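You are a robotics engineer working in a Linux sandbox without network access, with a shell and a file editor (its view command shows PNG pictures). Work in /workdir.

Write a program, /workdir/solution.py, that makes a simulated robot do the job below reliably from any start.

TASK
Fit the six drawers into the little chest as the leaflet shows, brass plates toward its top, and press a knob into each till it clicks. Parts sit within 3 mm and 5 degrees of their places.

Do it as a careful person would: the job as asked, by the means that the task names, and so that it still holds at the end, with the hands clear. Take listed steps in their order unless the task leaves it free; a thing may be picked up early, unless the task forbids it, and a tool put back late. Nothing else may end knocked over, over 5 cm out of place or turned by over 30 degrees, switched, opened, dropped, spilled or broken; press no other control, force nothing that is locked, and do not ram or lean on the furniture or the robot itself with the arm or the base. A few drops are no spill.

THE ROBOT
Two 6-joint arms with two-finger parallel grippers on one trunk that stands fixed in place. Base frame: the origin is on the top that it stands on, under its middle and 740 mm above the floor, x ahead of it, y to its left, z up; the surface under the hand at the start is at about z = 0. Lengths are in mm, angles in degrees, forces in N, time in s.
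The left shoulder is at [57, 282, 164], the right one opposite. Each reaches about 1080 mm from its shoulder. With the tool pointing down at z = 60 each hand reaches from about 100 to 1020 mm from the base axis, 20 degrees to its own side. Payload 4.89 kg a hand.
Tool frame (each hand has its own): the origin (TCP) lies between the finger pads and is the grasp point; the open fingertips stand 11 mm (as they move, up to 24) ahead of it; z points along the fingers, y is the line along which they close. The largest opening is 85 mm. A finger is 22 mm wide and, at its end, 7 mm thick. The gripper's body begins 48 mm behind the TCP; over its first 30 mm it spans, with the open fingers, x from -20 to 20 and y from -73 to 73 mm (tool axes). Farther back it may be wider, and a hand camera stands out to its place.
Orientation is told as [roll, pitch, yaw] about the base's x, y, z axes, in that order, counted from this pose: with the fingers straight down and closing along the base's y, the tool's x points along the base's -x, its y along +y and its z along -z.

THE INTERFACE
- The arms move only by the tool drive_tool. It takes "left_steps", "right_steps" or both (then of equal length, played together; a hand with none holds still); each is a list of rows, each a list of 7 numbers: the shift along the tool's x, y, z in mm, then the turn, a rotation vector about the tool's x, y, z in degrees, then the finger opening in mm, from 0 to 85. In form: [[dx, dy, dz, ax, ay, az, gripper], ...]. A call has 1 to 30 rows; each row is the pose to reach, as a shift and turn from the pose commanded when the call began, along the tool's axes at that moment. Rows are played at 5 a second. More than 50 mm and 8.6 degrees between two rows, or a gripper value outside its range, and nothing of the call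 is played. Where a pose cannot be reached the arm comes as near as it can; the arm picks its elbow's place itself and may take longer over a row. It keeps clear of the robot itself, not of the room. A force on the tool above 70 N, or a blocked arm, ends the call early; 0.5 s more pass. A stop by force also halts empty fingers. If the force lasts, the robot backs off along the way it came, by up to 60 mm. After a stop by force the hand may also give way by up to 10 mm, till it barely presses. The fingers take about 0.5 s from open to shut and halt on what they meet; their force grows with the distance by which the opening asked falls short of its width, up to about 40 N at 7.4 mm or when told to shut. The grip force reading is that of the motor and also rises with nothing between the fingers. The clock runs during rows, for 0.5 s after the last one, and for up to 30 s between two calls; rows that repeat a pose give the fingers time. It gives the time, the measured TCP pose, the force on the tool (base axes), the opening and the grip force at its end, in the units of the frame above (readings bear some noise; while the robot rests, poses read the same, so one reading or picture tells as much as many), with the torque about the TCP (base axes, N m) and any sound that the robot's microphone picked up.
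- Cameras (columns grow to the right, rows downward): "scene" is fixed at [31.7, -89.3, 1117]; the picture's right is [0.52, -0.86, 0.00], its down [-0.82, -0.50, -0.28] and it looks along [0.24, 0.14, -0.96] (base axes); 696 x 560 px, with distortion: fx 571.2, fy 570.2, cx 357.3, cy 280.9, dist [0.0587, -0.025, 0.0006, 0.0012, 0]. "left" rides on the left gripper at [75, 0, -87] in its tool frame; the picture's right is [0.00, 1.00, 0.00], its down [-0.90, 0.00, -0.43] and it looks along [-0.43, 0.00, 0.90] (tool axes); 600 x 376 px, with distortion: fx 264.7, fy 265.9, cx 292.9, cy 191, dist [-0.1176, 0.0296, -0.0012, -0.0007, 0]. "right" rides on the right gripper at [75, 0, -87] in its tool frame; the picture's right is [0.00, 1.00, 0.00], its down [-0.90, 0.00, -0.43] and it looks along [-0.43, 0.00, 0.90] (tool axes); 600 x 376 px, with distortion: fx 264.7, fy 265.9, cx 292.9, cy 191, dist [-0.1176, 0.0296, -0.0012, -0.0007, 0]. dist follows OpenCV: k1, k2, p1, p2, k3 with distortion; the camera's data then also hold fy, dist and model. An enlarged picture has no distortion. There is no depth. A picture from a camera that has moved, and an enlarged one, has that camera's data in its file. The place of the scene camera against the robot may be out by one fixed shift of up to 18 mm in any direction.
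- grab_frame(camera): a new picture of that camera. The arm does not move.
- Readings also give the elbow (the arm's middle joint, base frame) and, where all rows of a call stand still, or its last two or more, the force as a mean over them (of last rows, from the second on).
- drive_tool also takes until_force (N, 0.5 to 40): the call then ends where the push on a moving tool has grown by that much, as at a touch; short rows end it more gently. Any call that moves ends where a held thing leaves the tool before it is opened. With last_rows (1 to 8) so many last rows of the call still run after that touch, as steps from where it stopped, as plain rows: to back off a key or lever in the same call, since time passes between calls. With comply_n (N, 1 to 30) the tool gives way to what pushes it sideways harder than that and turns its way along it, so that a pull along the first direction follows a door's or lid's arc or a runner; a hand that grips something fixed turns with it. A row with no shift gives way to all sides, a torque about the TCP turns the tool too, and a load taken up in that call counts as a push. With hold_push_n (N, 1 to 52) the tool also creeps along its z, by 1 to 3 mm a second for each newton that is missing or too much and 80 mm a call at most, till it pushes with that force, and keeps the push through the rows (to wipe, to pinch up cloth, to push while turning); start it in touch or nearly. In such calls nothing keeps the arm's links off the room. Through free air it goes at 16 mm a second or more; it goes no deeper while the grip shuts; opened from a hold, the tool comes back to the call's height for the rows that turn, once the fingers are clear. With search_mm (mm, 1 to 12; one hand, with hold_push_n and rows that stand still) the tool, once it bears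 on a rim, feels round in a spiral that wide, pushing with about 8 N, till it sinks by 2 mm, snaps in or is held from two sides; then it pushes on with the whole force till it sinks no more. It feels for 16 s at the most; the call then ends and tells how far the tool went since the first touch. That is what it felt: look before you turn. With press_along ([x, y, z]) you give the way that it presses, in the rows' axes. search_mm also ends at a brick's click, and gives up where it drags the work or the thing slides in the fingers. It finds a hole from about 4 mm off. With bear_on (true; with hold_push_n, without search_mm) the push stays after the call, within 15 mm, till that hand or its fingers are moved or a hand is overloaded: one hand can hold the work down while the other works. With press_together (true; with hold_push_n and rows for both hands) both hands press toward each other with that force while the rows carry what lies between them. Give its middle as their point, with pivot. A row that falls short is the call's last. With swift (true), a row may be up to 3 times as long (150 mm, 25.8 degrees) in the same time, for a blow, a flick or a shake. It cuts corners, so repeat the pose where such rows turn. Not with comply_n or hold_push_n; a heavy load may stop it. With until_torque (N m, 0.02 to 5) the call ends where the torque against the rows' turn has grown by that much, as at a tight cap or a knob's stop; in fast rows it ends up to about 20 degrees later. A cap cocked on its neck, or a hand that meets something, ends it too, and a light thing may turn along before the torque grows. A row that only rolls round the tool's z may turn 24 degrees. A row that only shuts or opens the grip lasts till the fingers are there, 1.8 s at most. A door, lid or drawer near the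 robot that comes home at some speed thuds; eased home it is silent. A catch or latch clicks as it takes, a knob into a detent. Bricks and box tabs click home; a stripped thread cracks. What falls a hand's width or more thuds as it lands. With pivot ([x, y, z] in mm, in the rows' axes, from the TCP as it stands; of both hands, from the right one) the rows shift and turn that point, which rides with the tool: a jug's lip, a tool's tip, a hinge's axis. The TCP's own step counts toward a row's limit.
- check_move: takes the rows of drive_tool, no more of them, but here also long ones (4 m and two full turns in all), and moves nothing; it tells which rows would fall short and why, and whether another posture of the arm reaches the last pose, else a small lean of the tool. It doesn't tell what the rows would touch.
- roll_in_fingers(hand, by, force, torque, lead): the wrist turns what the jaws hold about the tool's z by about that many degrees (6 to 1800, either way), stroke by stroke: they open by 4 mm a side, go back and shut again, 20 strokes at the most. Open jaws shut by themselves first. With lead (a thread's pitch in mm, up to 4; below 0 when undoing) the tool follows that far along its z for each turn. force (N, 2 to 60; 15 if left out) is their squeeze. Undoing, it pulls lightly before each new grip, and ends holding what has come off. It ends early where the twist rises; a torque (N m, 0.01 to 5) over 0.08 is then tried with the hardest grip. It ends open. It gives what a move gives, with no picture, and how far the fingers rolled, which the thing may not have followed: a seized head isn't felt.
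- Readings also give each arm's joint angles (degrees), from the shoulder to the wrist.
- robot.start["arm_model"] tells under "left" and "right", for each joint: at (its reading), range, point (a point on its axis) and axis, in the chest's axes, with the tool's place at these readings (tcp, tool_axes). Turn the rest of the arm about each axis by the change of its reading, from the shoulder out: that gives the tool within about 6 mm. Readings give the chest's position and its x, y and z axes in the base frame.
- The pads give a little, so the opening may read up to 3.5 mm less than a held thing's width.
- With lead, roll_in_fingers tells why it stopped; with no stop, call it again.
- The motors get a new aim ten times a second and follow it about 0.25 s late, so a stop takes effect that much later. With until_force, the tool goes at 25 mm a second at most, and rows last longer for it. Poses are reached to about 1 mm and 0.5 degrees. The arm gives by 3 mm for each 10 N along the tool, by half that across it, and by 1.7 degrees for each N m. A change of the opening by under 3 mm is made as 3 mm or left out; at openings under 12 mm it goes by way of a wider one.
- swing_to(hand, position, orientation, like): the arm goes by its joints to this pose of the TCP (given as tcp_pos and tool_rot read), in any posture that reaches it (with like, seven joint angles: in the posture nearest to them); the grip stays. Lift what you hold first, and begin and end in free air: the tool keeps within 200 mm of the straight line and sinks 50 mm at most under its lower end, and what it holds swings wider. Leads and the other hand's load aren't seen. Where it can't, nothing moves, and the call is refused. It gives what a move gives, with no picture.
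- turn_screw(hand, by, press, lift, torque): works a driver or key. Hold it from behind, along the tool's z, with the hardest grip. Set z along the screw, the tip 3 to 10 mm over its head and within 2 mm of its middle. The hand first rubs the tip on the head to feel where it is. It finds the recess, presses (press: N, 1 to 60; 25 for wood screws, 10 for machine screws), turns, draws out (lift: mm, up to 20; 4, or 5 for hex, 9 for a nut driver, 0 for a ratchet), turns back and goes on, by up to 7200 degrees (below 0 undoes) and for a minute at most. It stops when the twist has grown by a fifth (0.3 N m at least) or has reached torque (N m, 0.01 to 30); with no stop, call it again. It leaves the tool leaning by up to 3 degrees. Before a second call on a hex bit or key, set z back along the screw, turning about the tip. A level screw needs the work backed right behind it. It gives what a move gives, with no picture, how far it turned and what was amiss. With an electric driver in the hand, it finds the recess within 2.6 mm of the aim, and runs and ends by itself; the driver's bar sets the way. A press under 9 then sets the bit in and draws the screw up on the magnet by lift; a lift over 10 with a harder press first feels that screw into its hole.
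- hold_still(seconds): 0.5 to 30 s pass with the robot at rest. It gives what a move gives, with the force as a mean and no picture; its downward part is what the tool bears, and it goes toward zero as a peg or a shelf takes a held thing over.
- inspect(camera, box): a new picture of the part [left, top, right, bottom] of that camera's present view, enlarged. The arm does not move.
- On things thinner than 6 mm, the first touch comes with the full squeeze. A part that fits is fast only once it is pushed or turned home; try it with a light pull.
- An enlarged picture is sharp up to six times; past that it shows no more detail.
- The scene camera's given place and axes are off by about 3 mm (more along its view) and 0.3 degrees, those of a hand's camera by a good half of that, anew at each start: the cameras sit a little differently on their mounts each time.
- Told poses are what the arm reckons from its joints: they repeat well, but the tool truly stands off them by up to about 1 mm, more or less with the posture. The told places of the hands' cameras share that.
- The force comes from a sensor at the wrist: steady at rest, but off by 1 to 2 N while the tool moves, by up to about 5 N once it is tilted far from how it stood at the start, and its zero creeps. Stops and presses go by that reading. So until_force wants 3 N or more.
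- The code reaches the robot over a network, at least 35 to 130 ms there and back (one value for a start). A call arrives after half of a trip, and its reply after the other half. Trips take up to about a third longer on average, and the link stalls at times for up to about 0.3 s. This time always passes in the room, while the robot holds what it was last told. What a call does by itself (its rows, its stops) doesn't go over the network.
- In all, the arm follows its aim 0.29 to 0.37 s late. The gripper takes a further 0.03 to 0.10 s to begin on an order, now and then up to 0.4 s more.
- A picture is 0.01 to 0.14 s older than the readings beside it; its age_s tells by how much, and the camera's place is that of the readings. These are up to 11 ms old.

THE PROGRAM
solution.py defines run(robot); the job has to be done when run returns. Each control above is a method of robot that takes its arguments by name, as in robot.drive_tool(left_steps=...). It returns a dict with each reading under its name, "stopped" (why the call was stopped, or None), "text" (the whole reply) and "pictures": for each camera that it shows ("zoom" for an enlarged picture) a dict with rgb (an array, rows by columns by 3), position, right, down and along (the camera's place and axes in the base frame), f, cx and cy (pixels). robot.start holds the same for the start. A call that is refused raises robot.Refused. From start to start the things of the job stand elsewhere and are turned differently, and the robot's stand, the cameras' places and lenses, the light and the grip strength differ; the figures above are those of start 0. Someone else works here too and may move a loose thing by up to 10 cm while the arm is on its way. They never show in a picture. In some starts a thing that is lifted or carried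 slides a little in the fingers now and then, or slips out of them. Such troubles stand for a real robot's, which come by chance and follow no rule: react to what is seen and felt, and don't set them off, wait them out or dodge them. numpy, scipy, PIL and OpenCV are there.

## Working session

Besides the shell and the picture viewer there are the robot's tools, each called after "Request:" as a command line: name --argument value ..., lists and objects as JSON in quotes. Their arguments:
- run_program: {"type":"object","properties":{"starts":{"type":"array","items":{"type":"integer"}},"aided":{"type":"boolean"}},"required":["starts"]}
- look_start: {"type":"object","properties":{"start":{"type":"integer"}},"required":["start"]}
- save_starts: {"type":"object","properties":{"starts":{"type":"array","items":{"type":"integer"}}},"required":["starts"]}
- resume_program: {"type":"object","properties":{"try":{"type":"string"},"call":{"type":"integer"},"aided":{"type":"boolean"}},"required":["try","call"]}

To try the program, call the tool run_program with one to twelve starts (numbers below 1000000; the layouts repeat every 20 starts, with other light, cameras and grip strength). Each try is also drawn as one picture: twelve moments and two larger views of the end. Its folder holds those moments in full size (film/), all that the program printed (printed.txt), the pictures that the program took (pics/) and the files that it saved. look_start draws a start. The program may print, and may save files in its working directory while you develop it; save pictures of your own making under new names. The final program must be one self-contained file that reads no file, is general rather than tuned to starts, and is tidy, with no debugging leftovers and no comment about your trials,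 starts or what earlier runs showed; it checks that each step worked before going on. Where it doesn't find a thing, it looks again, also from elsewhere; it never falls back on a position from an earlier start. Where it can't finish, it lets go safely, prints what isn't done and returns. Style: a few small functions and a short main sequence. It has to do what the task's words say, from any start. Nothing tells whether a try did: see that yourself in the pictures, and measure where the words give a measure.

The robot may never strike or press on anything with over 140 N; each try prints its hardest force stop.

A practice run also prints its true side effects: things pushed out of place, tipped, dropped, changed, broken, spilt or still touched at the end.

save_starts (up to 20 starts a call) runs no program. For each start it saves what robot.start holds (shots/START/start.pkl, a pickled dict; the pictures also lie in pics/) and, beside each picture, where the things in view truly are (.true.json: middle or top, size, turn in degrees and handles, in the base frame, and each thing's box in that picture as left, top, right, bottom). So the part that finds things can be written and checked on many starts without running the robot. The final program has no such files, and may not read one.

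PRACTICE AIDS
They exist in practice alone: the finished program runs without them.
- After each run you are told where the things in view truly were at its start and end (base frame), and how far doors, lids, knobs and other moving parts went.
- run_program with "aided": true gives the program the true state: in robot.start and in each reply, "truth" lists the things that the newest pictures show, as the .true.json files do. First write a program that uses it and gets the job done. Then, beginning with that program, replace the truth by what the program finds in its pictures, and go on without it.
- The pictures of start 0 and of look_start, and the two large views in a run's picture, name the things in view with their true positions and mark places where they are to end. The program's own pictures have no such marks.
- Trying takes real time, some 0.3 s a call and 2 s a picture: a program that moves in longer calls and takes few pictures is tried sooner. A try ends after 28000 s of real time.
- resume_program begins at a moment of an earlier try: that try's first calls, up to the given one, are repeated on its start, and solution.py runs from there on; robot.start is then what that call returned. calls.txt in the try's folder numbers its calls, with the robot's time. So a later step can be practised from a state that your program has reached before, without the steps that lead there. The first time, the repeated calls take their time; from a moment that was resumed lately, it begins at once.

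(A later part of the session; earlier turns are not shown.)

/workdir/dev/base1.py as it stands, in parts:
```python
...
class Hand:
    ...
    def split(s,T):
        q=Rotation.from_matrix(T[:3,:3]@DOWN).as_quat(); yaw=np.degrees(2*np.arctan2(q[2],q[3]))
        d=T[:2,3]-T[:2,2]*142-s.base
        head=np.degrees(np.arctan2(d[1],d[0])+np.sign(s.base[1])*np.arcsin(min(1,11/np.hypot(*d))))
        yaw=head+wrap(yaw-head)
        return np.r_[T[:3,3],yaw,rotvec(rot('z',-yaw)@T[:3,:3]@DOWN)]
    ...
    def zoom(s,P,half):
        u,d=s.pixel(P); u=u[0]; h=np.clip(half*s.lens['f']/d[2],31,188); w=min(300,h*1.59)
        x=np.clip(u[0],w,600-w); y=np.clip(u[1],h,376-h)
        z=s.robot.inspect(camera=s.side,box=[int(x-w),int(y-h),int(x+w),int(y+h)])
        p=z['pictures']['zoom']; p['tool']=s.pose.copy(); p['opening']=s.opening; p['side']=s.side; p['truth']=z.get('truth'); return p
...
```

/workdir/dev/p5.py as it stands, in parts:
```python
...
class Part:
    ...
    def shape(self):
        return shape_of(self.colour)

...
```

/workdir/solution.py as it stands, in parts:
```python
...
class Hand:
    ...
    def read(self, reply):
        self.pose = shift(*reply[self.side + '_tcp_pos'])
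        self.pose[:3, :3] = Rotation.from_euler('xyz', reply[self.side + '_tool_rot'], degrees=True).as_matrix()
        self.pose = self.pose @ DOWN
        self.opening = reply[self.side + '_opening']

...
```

View /workdir/runs/018_start316/film.png

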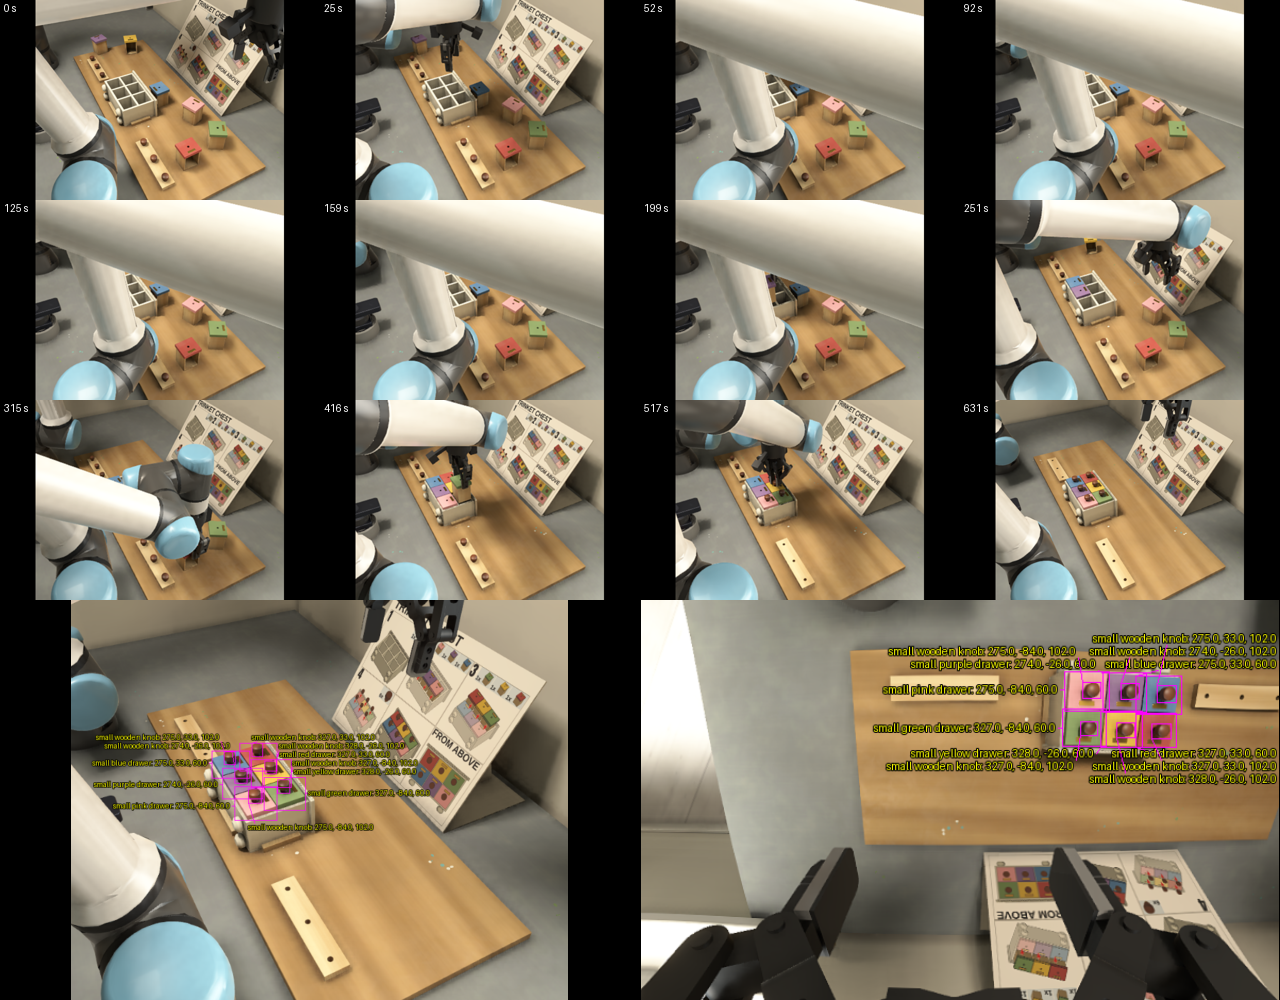

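View /workdir/runs/018_start321/film.png

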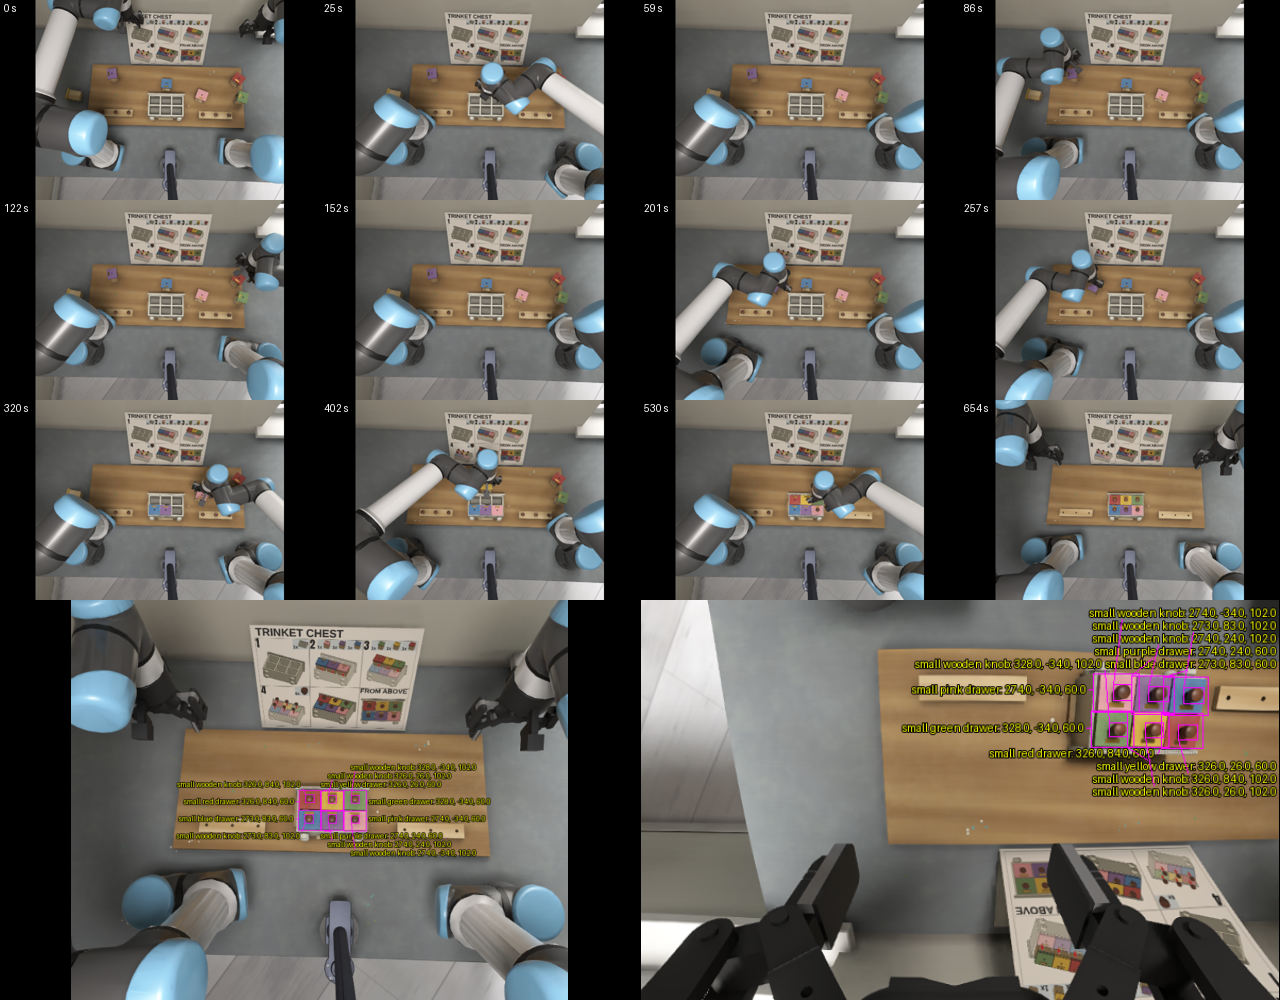

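```bash
cd /workdir; cat > /tmp/s18.py <<'EOF'
import glob,cv2,numpy as np,sys
def tile(files,cols,w,out,labels):
    ims=[]
    for f,l in zip(files,labels):
        im=cv2.imread(f); s=w/max(im.shape[:2]); im=cv2.resize(im,None,fx=s,fy=s,interpolation=cv2.INTER_AREA)
        c=np.zeros((w,w,3),np.uint8); c[:im.shape[0],:im.shape[1]]=im[:w,:w]
        cv2.putText(c,l,(2,12),0,0.42,(0,0,0),3); cv2.putText(c,l,(2,12),0,0.42,(0,255,255),1); ims.append(c)
    while len(ims)%cols: ims.append(np.zeros((w,w,3),np.uint8))
    cv2.imwrite(out,np.vstack([np.hstack(ims[i:i+cols]) for i in range(0,len(ims),cols)]))
ds=sorted(glob.glob('runs/018_start*'))
for d in ds: print(d,len(glob.glob(d+'/pics/*zoom.png')))
tile([sorted(glob.glob(d+'/pics/*zoom.png'))[-1] for d in ds],4,380,'/tmp/ends.png',[d[-3:] for d in ds])
fs=sorted(glob.glob('runs/018_start316/pics/*zoom.png'))
tile(fs,11,140,'/tmp/316.png',[f.split('/')[-1][:3] for f in fs])
EOF
python3 /tmp/s18.py
```

```text
runs/018_start302 65
runs/018_start304 65
runs/018_start306 72
runs/018_start308 67
runs/018_start310 70
runs/018_start311 65
runs/018_start314 65
runs/018_start316 82
runs/018_start318 67
runs/018_start321 85
runs/018_start325 65
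runs/018_start329 67
```

View /tmp/ends.png

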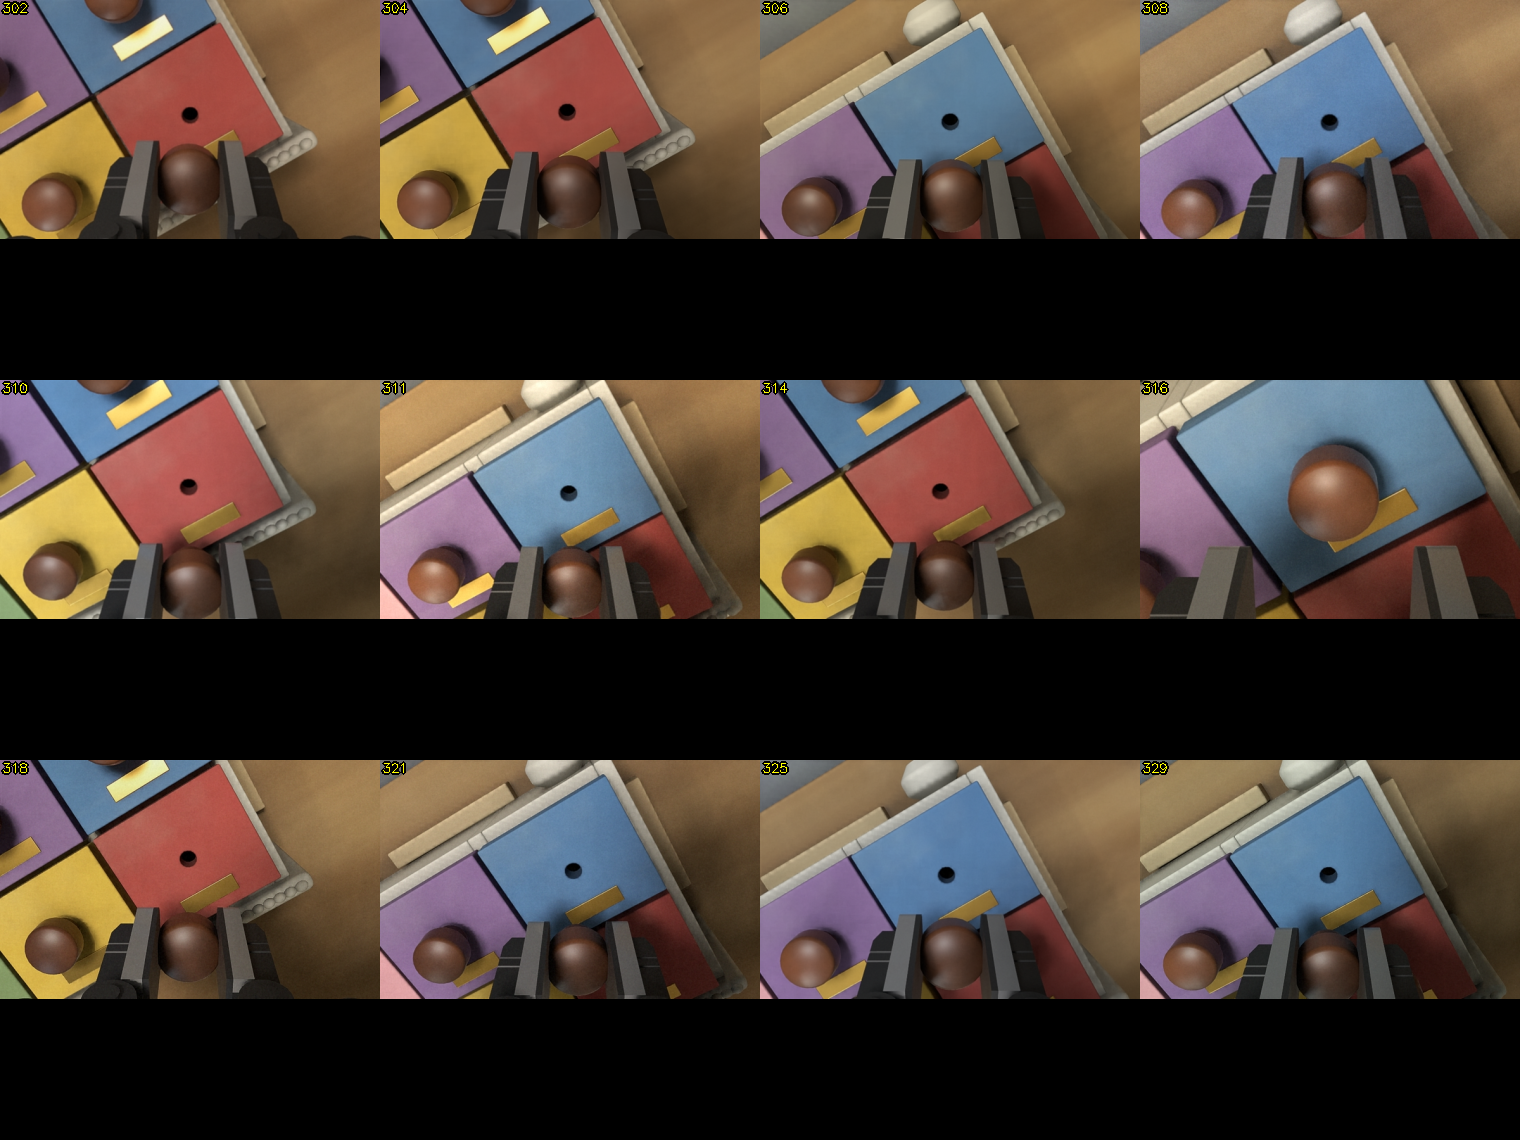

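View /tmp/316.png

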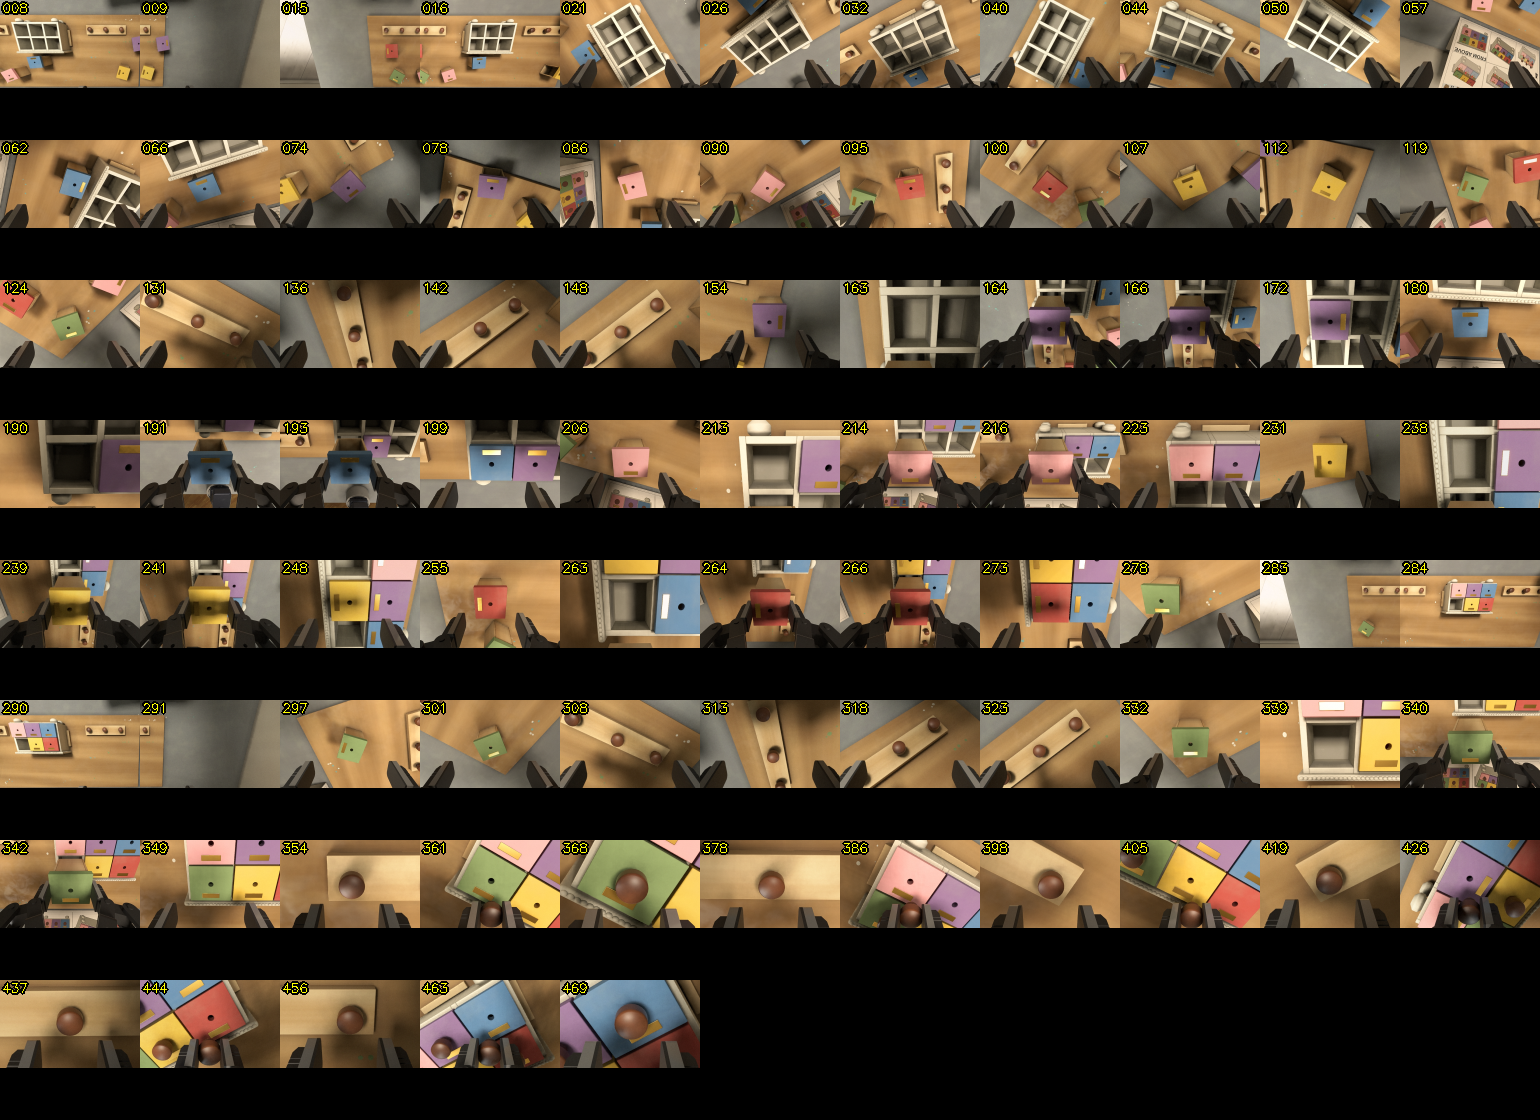

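```bash
cd /workdir; cat > /tmp/s19.py <<'EOF'
import glob,cv2,numpy as np
def rows(run,skip):
    fs=sorted(glob.glob(f'runs/018_start{run}/pics/*zoom.png'))[skip:]; ims=[]
    for f in fs:
        c=cv2.resize(cv2.imread(f),(128,80),interpolation=cv2.INTER_AREA); l=f'{run}:'+f.split('/')[-1][:3]
        cv2.putText(c,l,(2,11),0,0.38,(0,0,0),3); cv2.putText(c,l,(2,11),0,0.38,(0,255,255),1); ims.append(c)
    while len(ims)%12: ims.append(np.zeros((80,128,3),np.uint8))
    return [np.hstack(ims[i:i+12]) for i in range(0,len(ims),12)]
cv2.imwrite('/tmp/b.png',np.vstack(rows(306,11)+rows(310,11)+rows(321,11)))
EOF
python3 /tmp/s19.py; grep -n -i "trial\|start [0-9]\|debug\|open(\|pickle\|truth" solution.py; grep -n "print(" solution.py
```

```text
1424:            print(f'Not done: the {colour} drawer is not in its cell.')
1427:            print(f'Not done: the {drawer.colour} drawer has no knob.')
1435:        print(f'Not done: the chest is not assembled, as {trouble}.')
```

View /tmp/b.png

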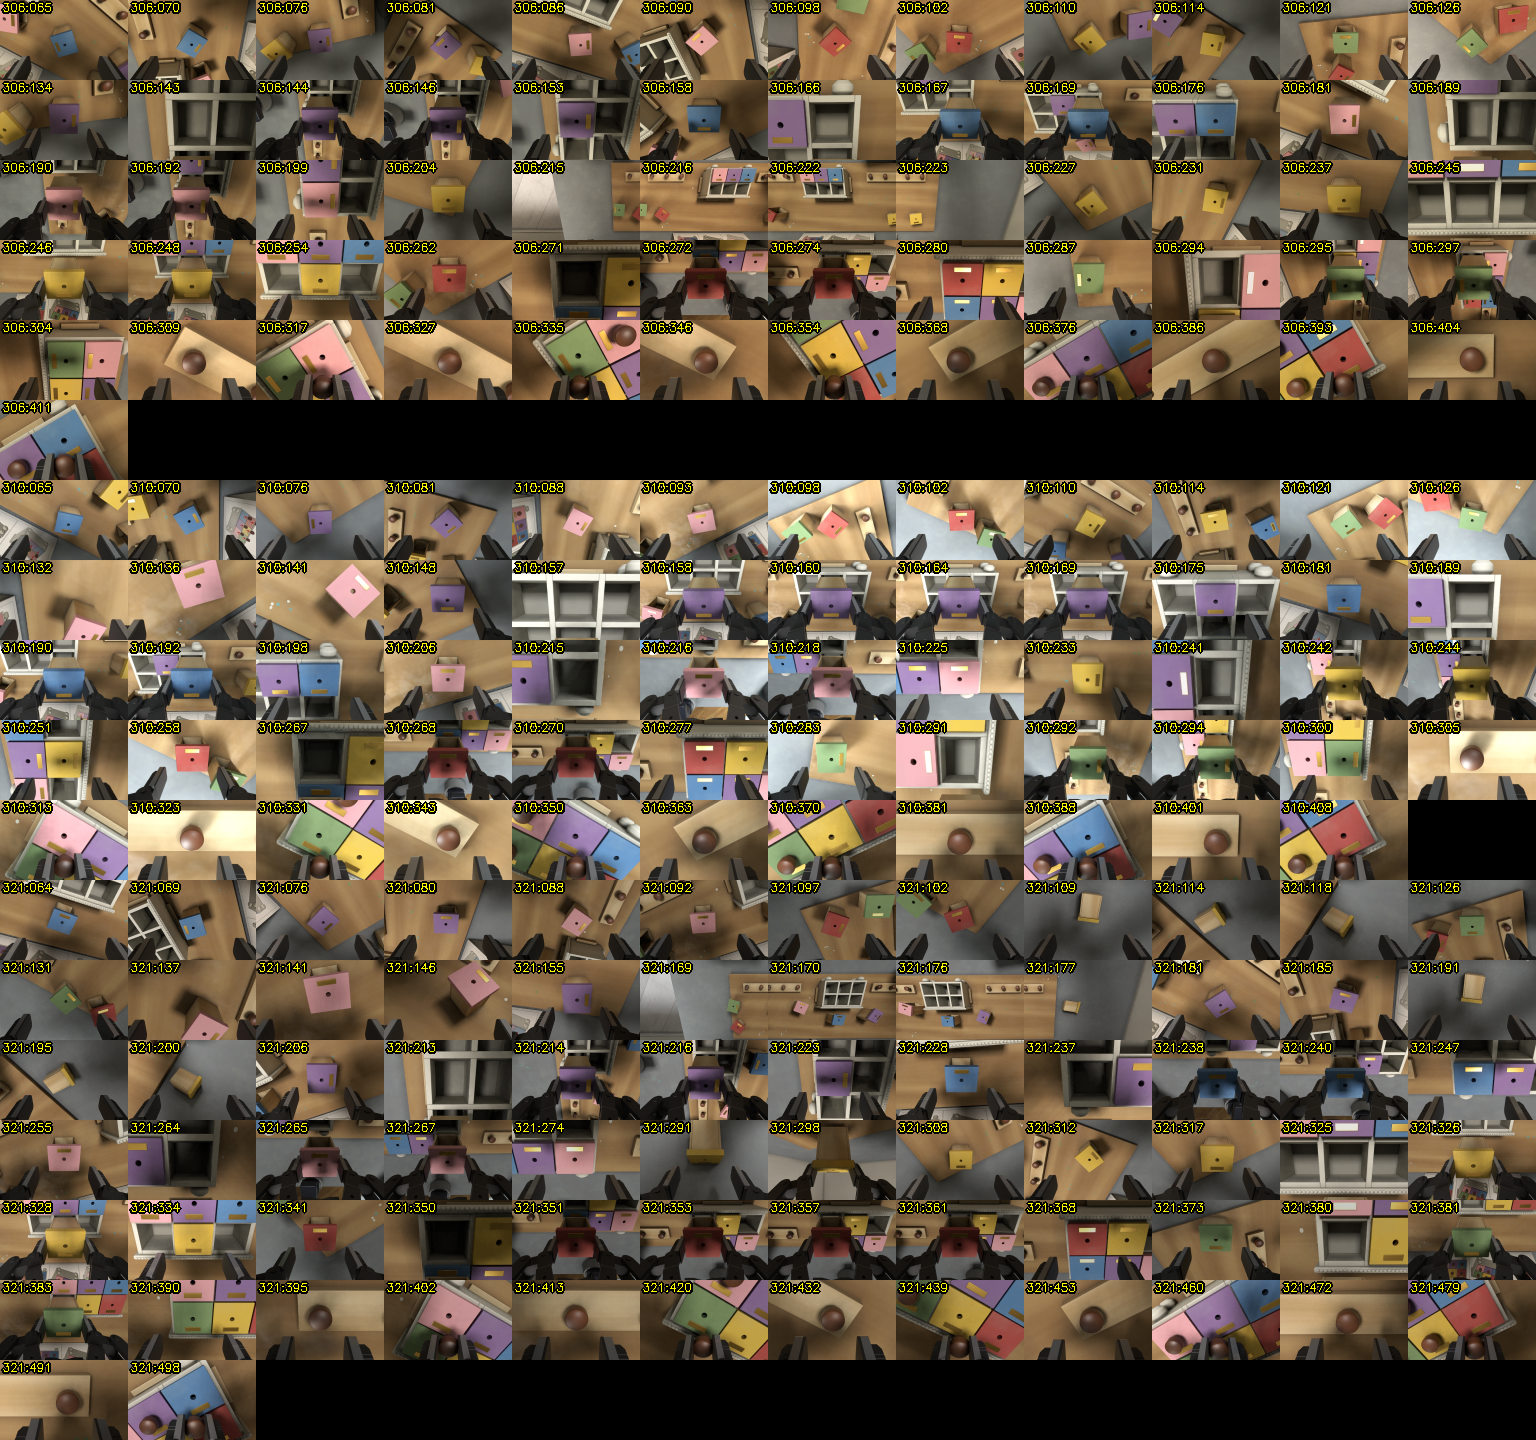

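```bash
cd /workdir; python3 - <<'EOF'
import glob,json,cv2,numpy as np
for run,a,b in ((306,204,215),(321,155,169),(316,278,283)):
    fs=sorted(glob.glob(f'runs/018_start{run}/pics/*zoom.png')); idx=[int(f.split('/')[-1][:3]) for f in fs]
    L=open(f'runs/018_start{run}/calls.txt').read().split('\n'); ins=[i for i,l in enumerate(L) if l.endswith('inspect')]
    i,j=ins[idx.index(a)],ins[idx.index(b)]
    print(run,' | '.join(L[i:j+1]))
    print('   ',[f.split('/')[-1] for f in sorted(glob.glob(f'runs/018_start{run}/pics/*.png')) if a<=int(f.split('/')[-1][:3])<=b])
ims=[cv2.resize(cv2.imread(f'runs/018_start{r}/pics/{k:03d}_zoom.png'),(480,301)) for r,k in ((306,9),(306,204),(306,223),(321,9),(321,155),(321,176)) if glob.glob(f'runs/018_start{r}/pics/{k:03d}_zoom.png')]
print(len(ims))
for r in (306,321): print([f.split('/')[-1] for f in sorted(glob.glob(f'runs/018_start{r}/pics/*zoom.png'))[:4]])
EOF
grep -n "slipped" -B14 -A4 solution.py | head -70
```

```text
306 177 240.0 s inspect | 178 241.2 s drive_tool | 179 243.4 s drive_tool | 180 244.5 s drive_tool | 181 245.6 s drive_tool | 182 245.7 s check_move | 183 247.0 s drive_tool | 184 249.3 s drive_tool | 185 249.4 s check_move | 186 252.7 s drive_tool | 187 252.8 s inspect
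    ['204_zoom.png', '215_zoom.png']
321 130 190.8 s inspect | 131 191.9 s drive_tool | 132 194.2 s drive_tool | 133 195.9 s drive_tool | 134 197.4 s drive_tool | 135 197.6 s check_move | 136 200.0 s drive_tool | 137 201.1 s drive_tool | 138 202.1 s drive_tool | 139 202.2 s check_move | 140 206.5 s drive_tool | 141 206.6 s check_move | 142 209.9 s drive_tool | 143 209.9 s inspect
    ['155_zoom.png', '169_zoom.png']
316 244 339.2 s inspect | 245 340.4 s drive_tool | 246 341.5 s drive_tool | 247 341.6 s check_move | 248 344.1 s drive_tool | 249 344.1 s inspect
    ['278_zoom.png', '283_zoom.png']
6
['008_zoom.png', '009_zoom.png', '015_zoom.png', '016_zoom.png']
['008_zoom.png', '009_zoom.png', '015_zoom.png', '016_zoom.png']
670-        try:
671-            reply = self.robot.drive_tool(**self.rows(poses), **feel)
672-        except self.robot.Refused as refusal:
673-            raise Setback(refusal) from None
674-        self.read(reply)
675-        self.clicks += 'heard: snap' in reply['text']
676-        error = six_of(inv(poses[-1]) @ self.pose)
677-        if reply['stopped'] or 'hold_push_n' in feel or norm(error[:3]) > 2.5:
678-            self.aim, self.landings = poses[-1] if 'until_force' in feel and not reply['stopped'] else self.pose, 0
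679-        else:       # the commanded pose isn't told, so it is kept as a running mean of the landings
680-            self.landings = min(self.landings + 1, 6)
681-            self.aim = poses[-1] @ step(error / self.landings)
682-        if self.load and (self.opening < 10 or 'left the tool' in reply['text']):
683-            self.load = None
684:            raise Setback('a part slipped out of the fingers')
685-        if not feel and (reply['stopped'] or norm(error) > 6):
686-            raise Setback(reply['stopped'] or 'the arm fell short')
687-        return bool(reply['stopped'])
688-
```

```bash
cd /workdir; python3 - <<'EOF'
import cv2,numpy as np
ims=[]
for r,k in ((306,9),(306,204),(306,223),(321,9),(321,155),(321,176)):
    c=cv2.resize(cv2.imread(f'runs/018_start{r}/pics/{k:03d}_zoom.png'),(480,301)); cv2.putText(c,f'{r}:{k}',(4,16),0,0.55,(0,255,255),2); ims.append(c)
cv2.imwrite('/tmp/c.png',np.vstack([np.hstack(ims[:3]),np.hstack(ims[3:])]))
EOF
cmp solution.py runs/018_start302/solution.py && echo same
```

```text
same
```

View /tmp/c.png

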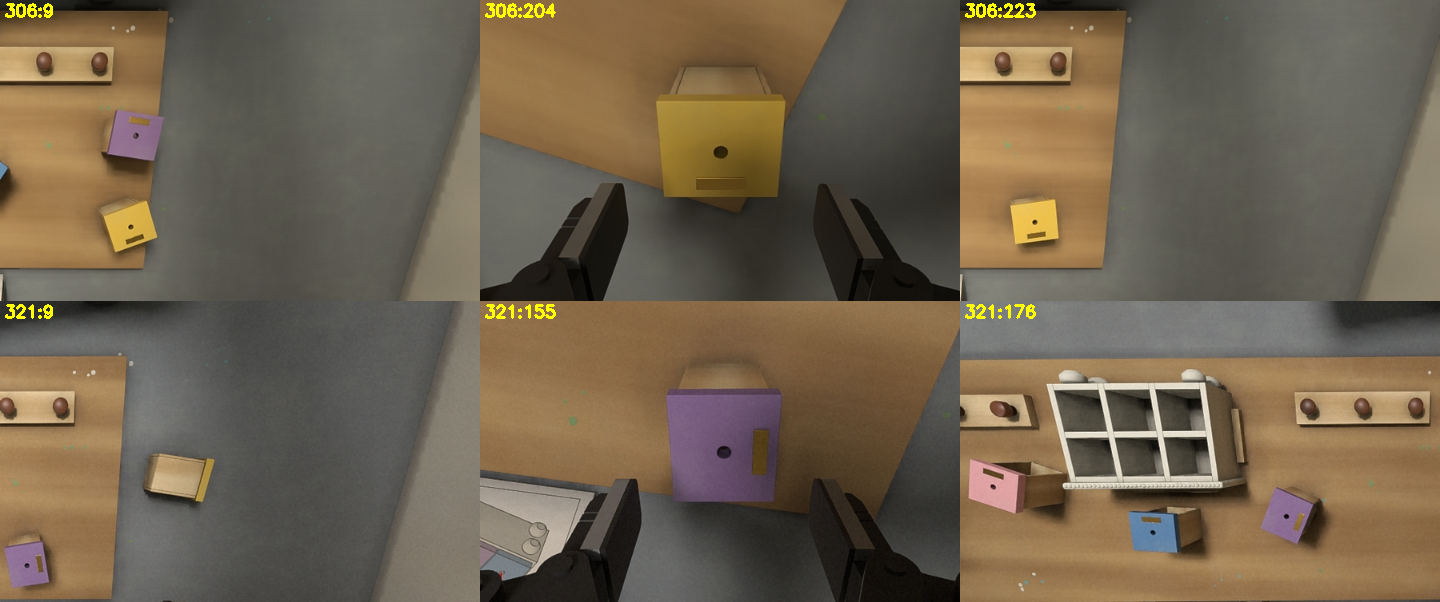

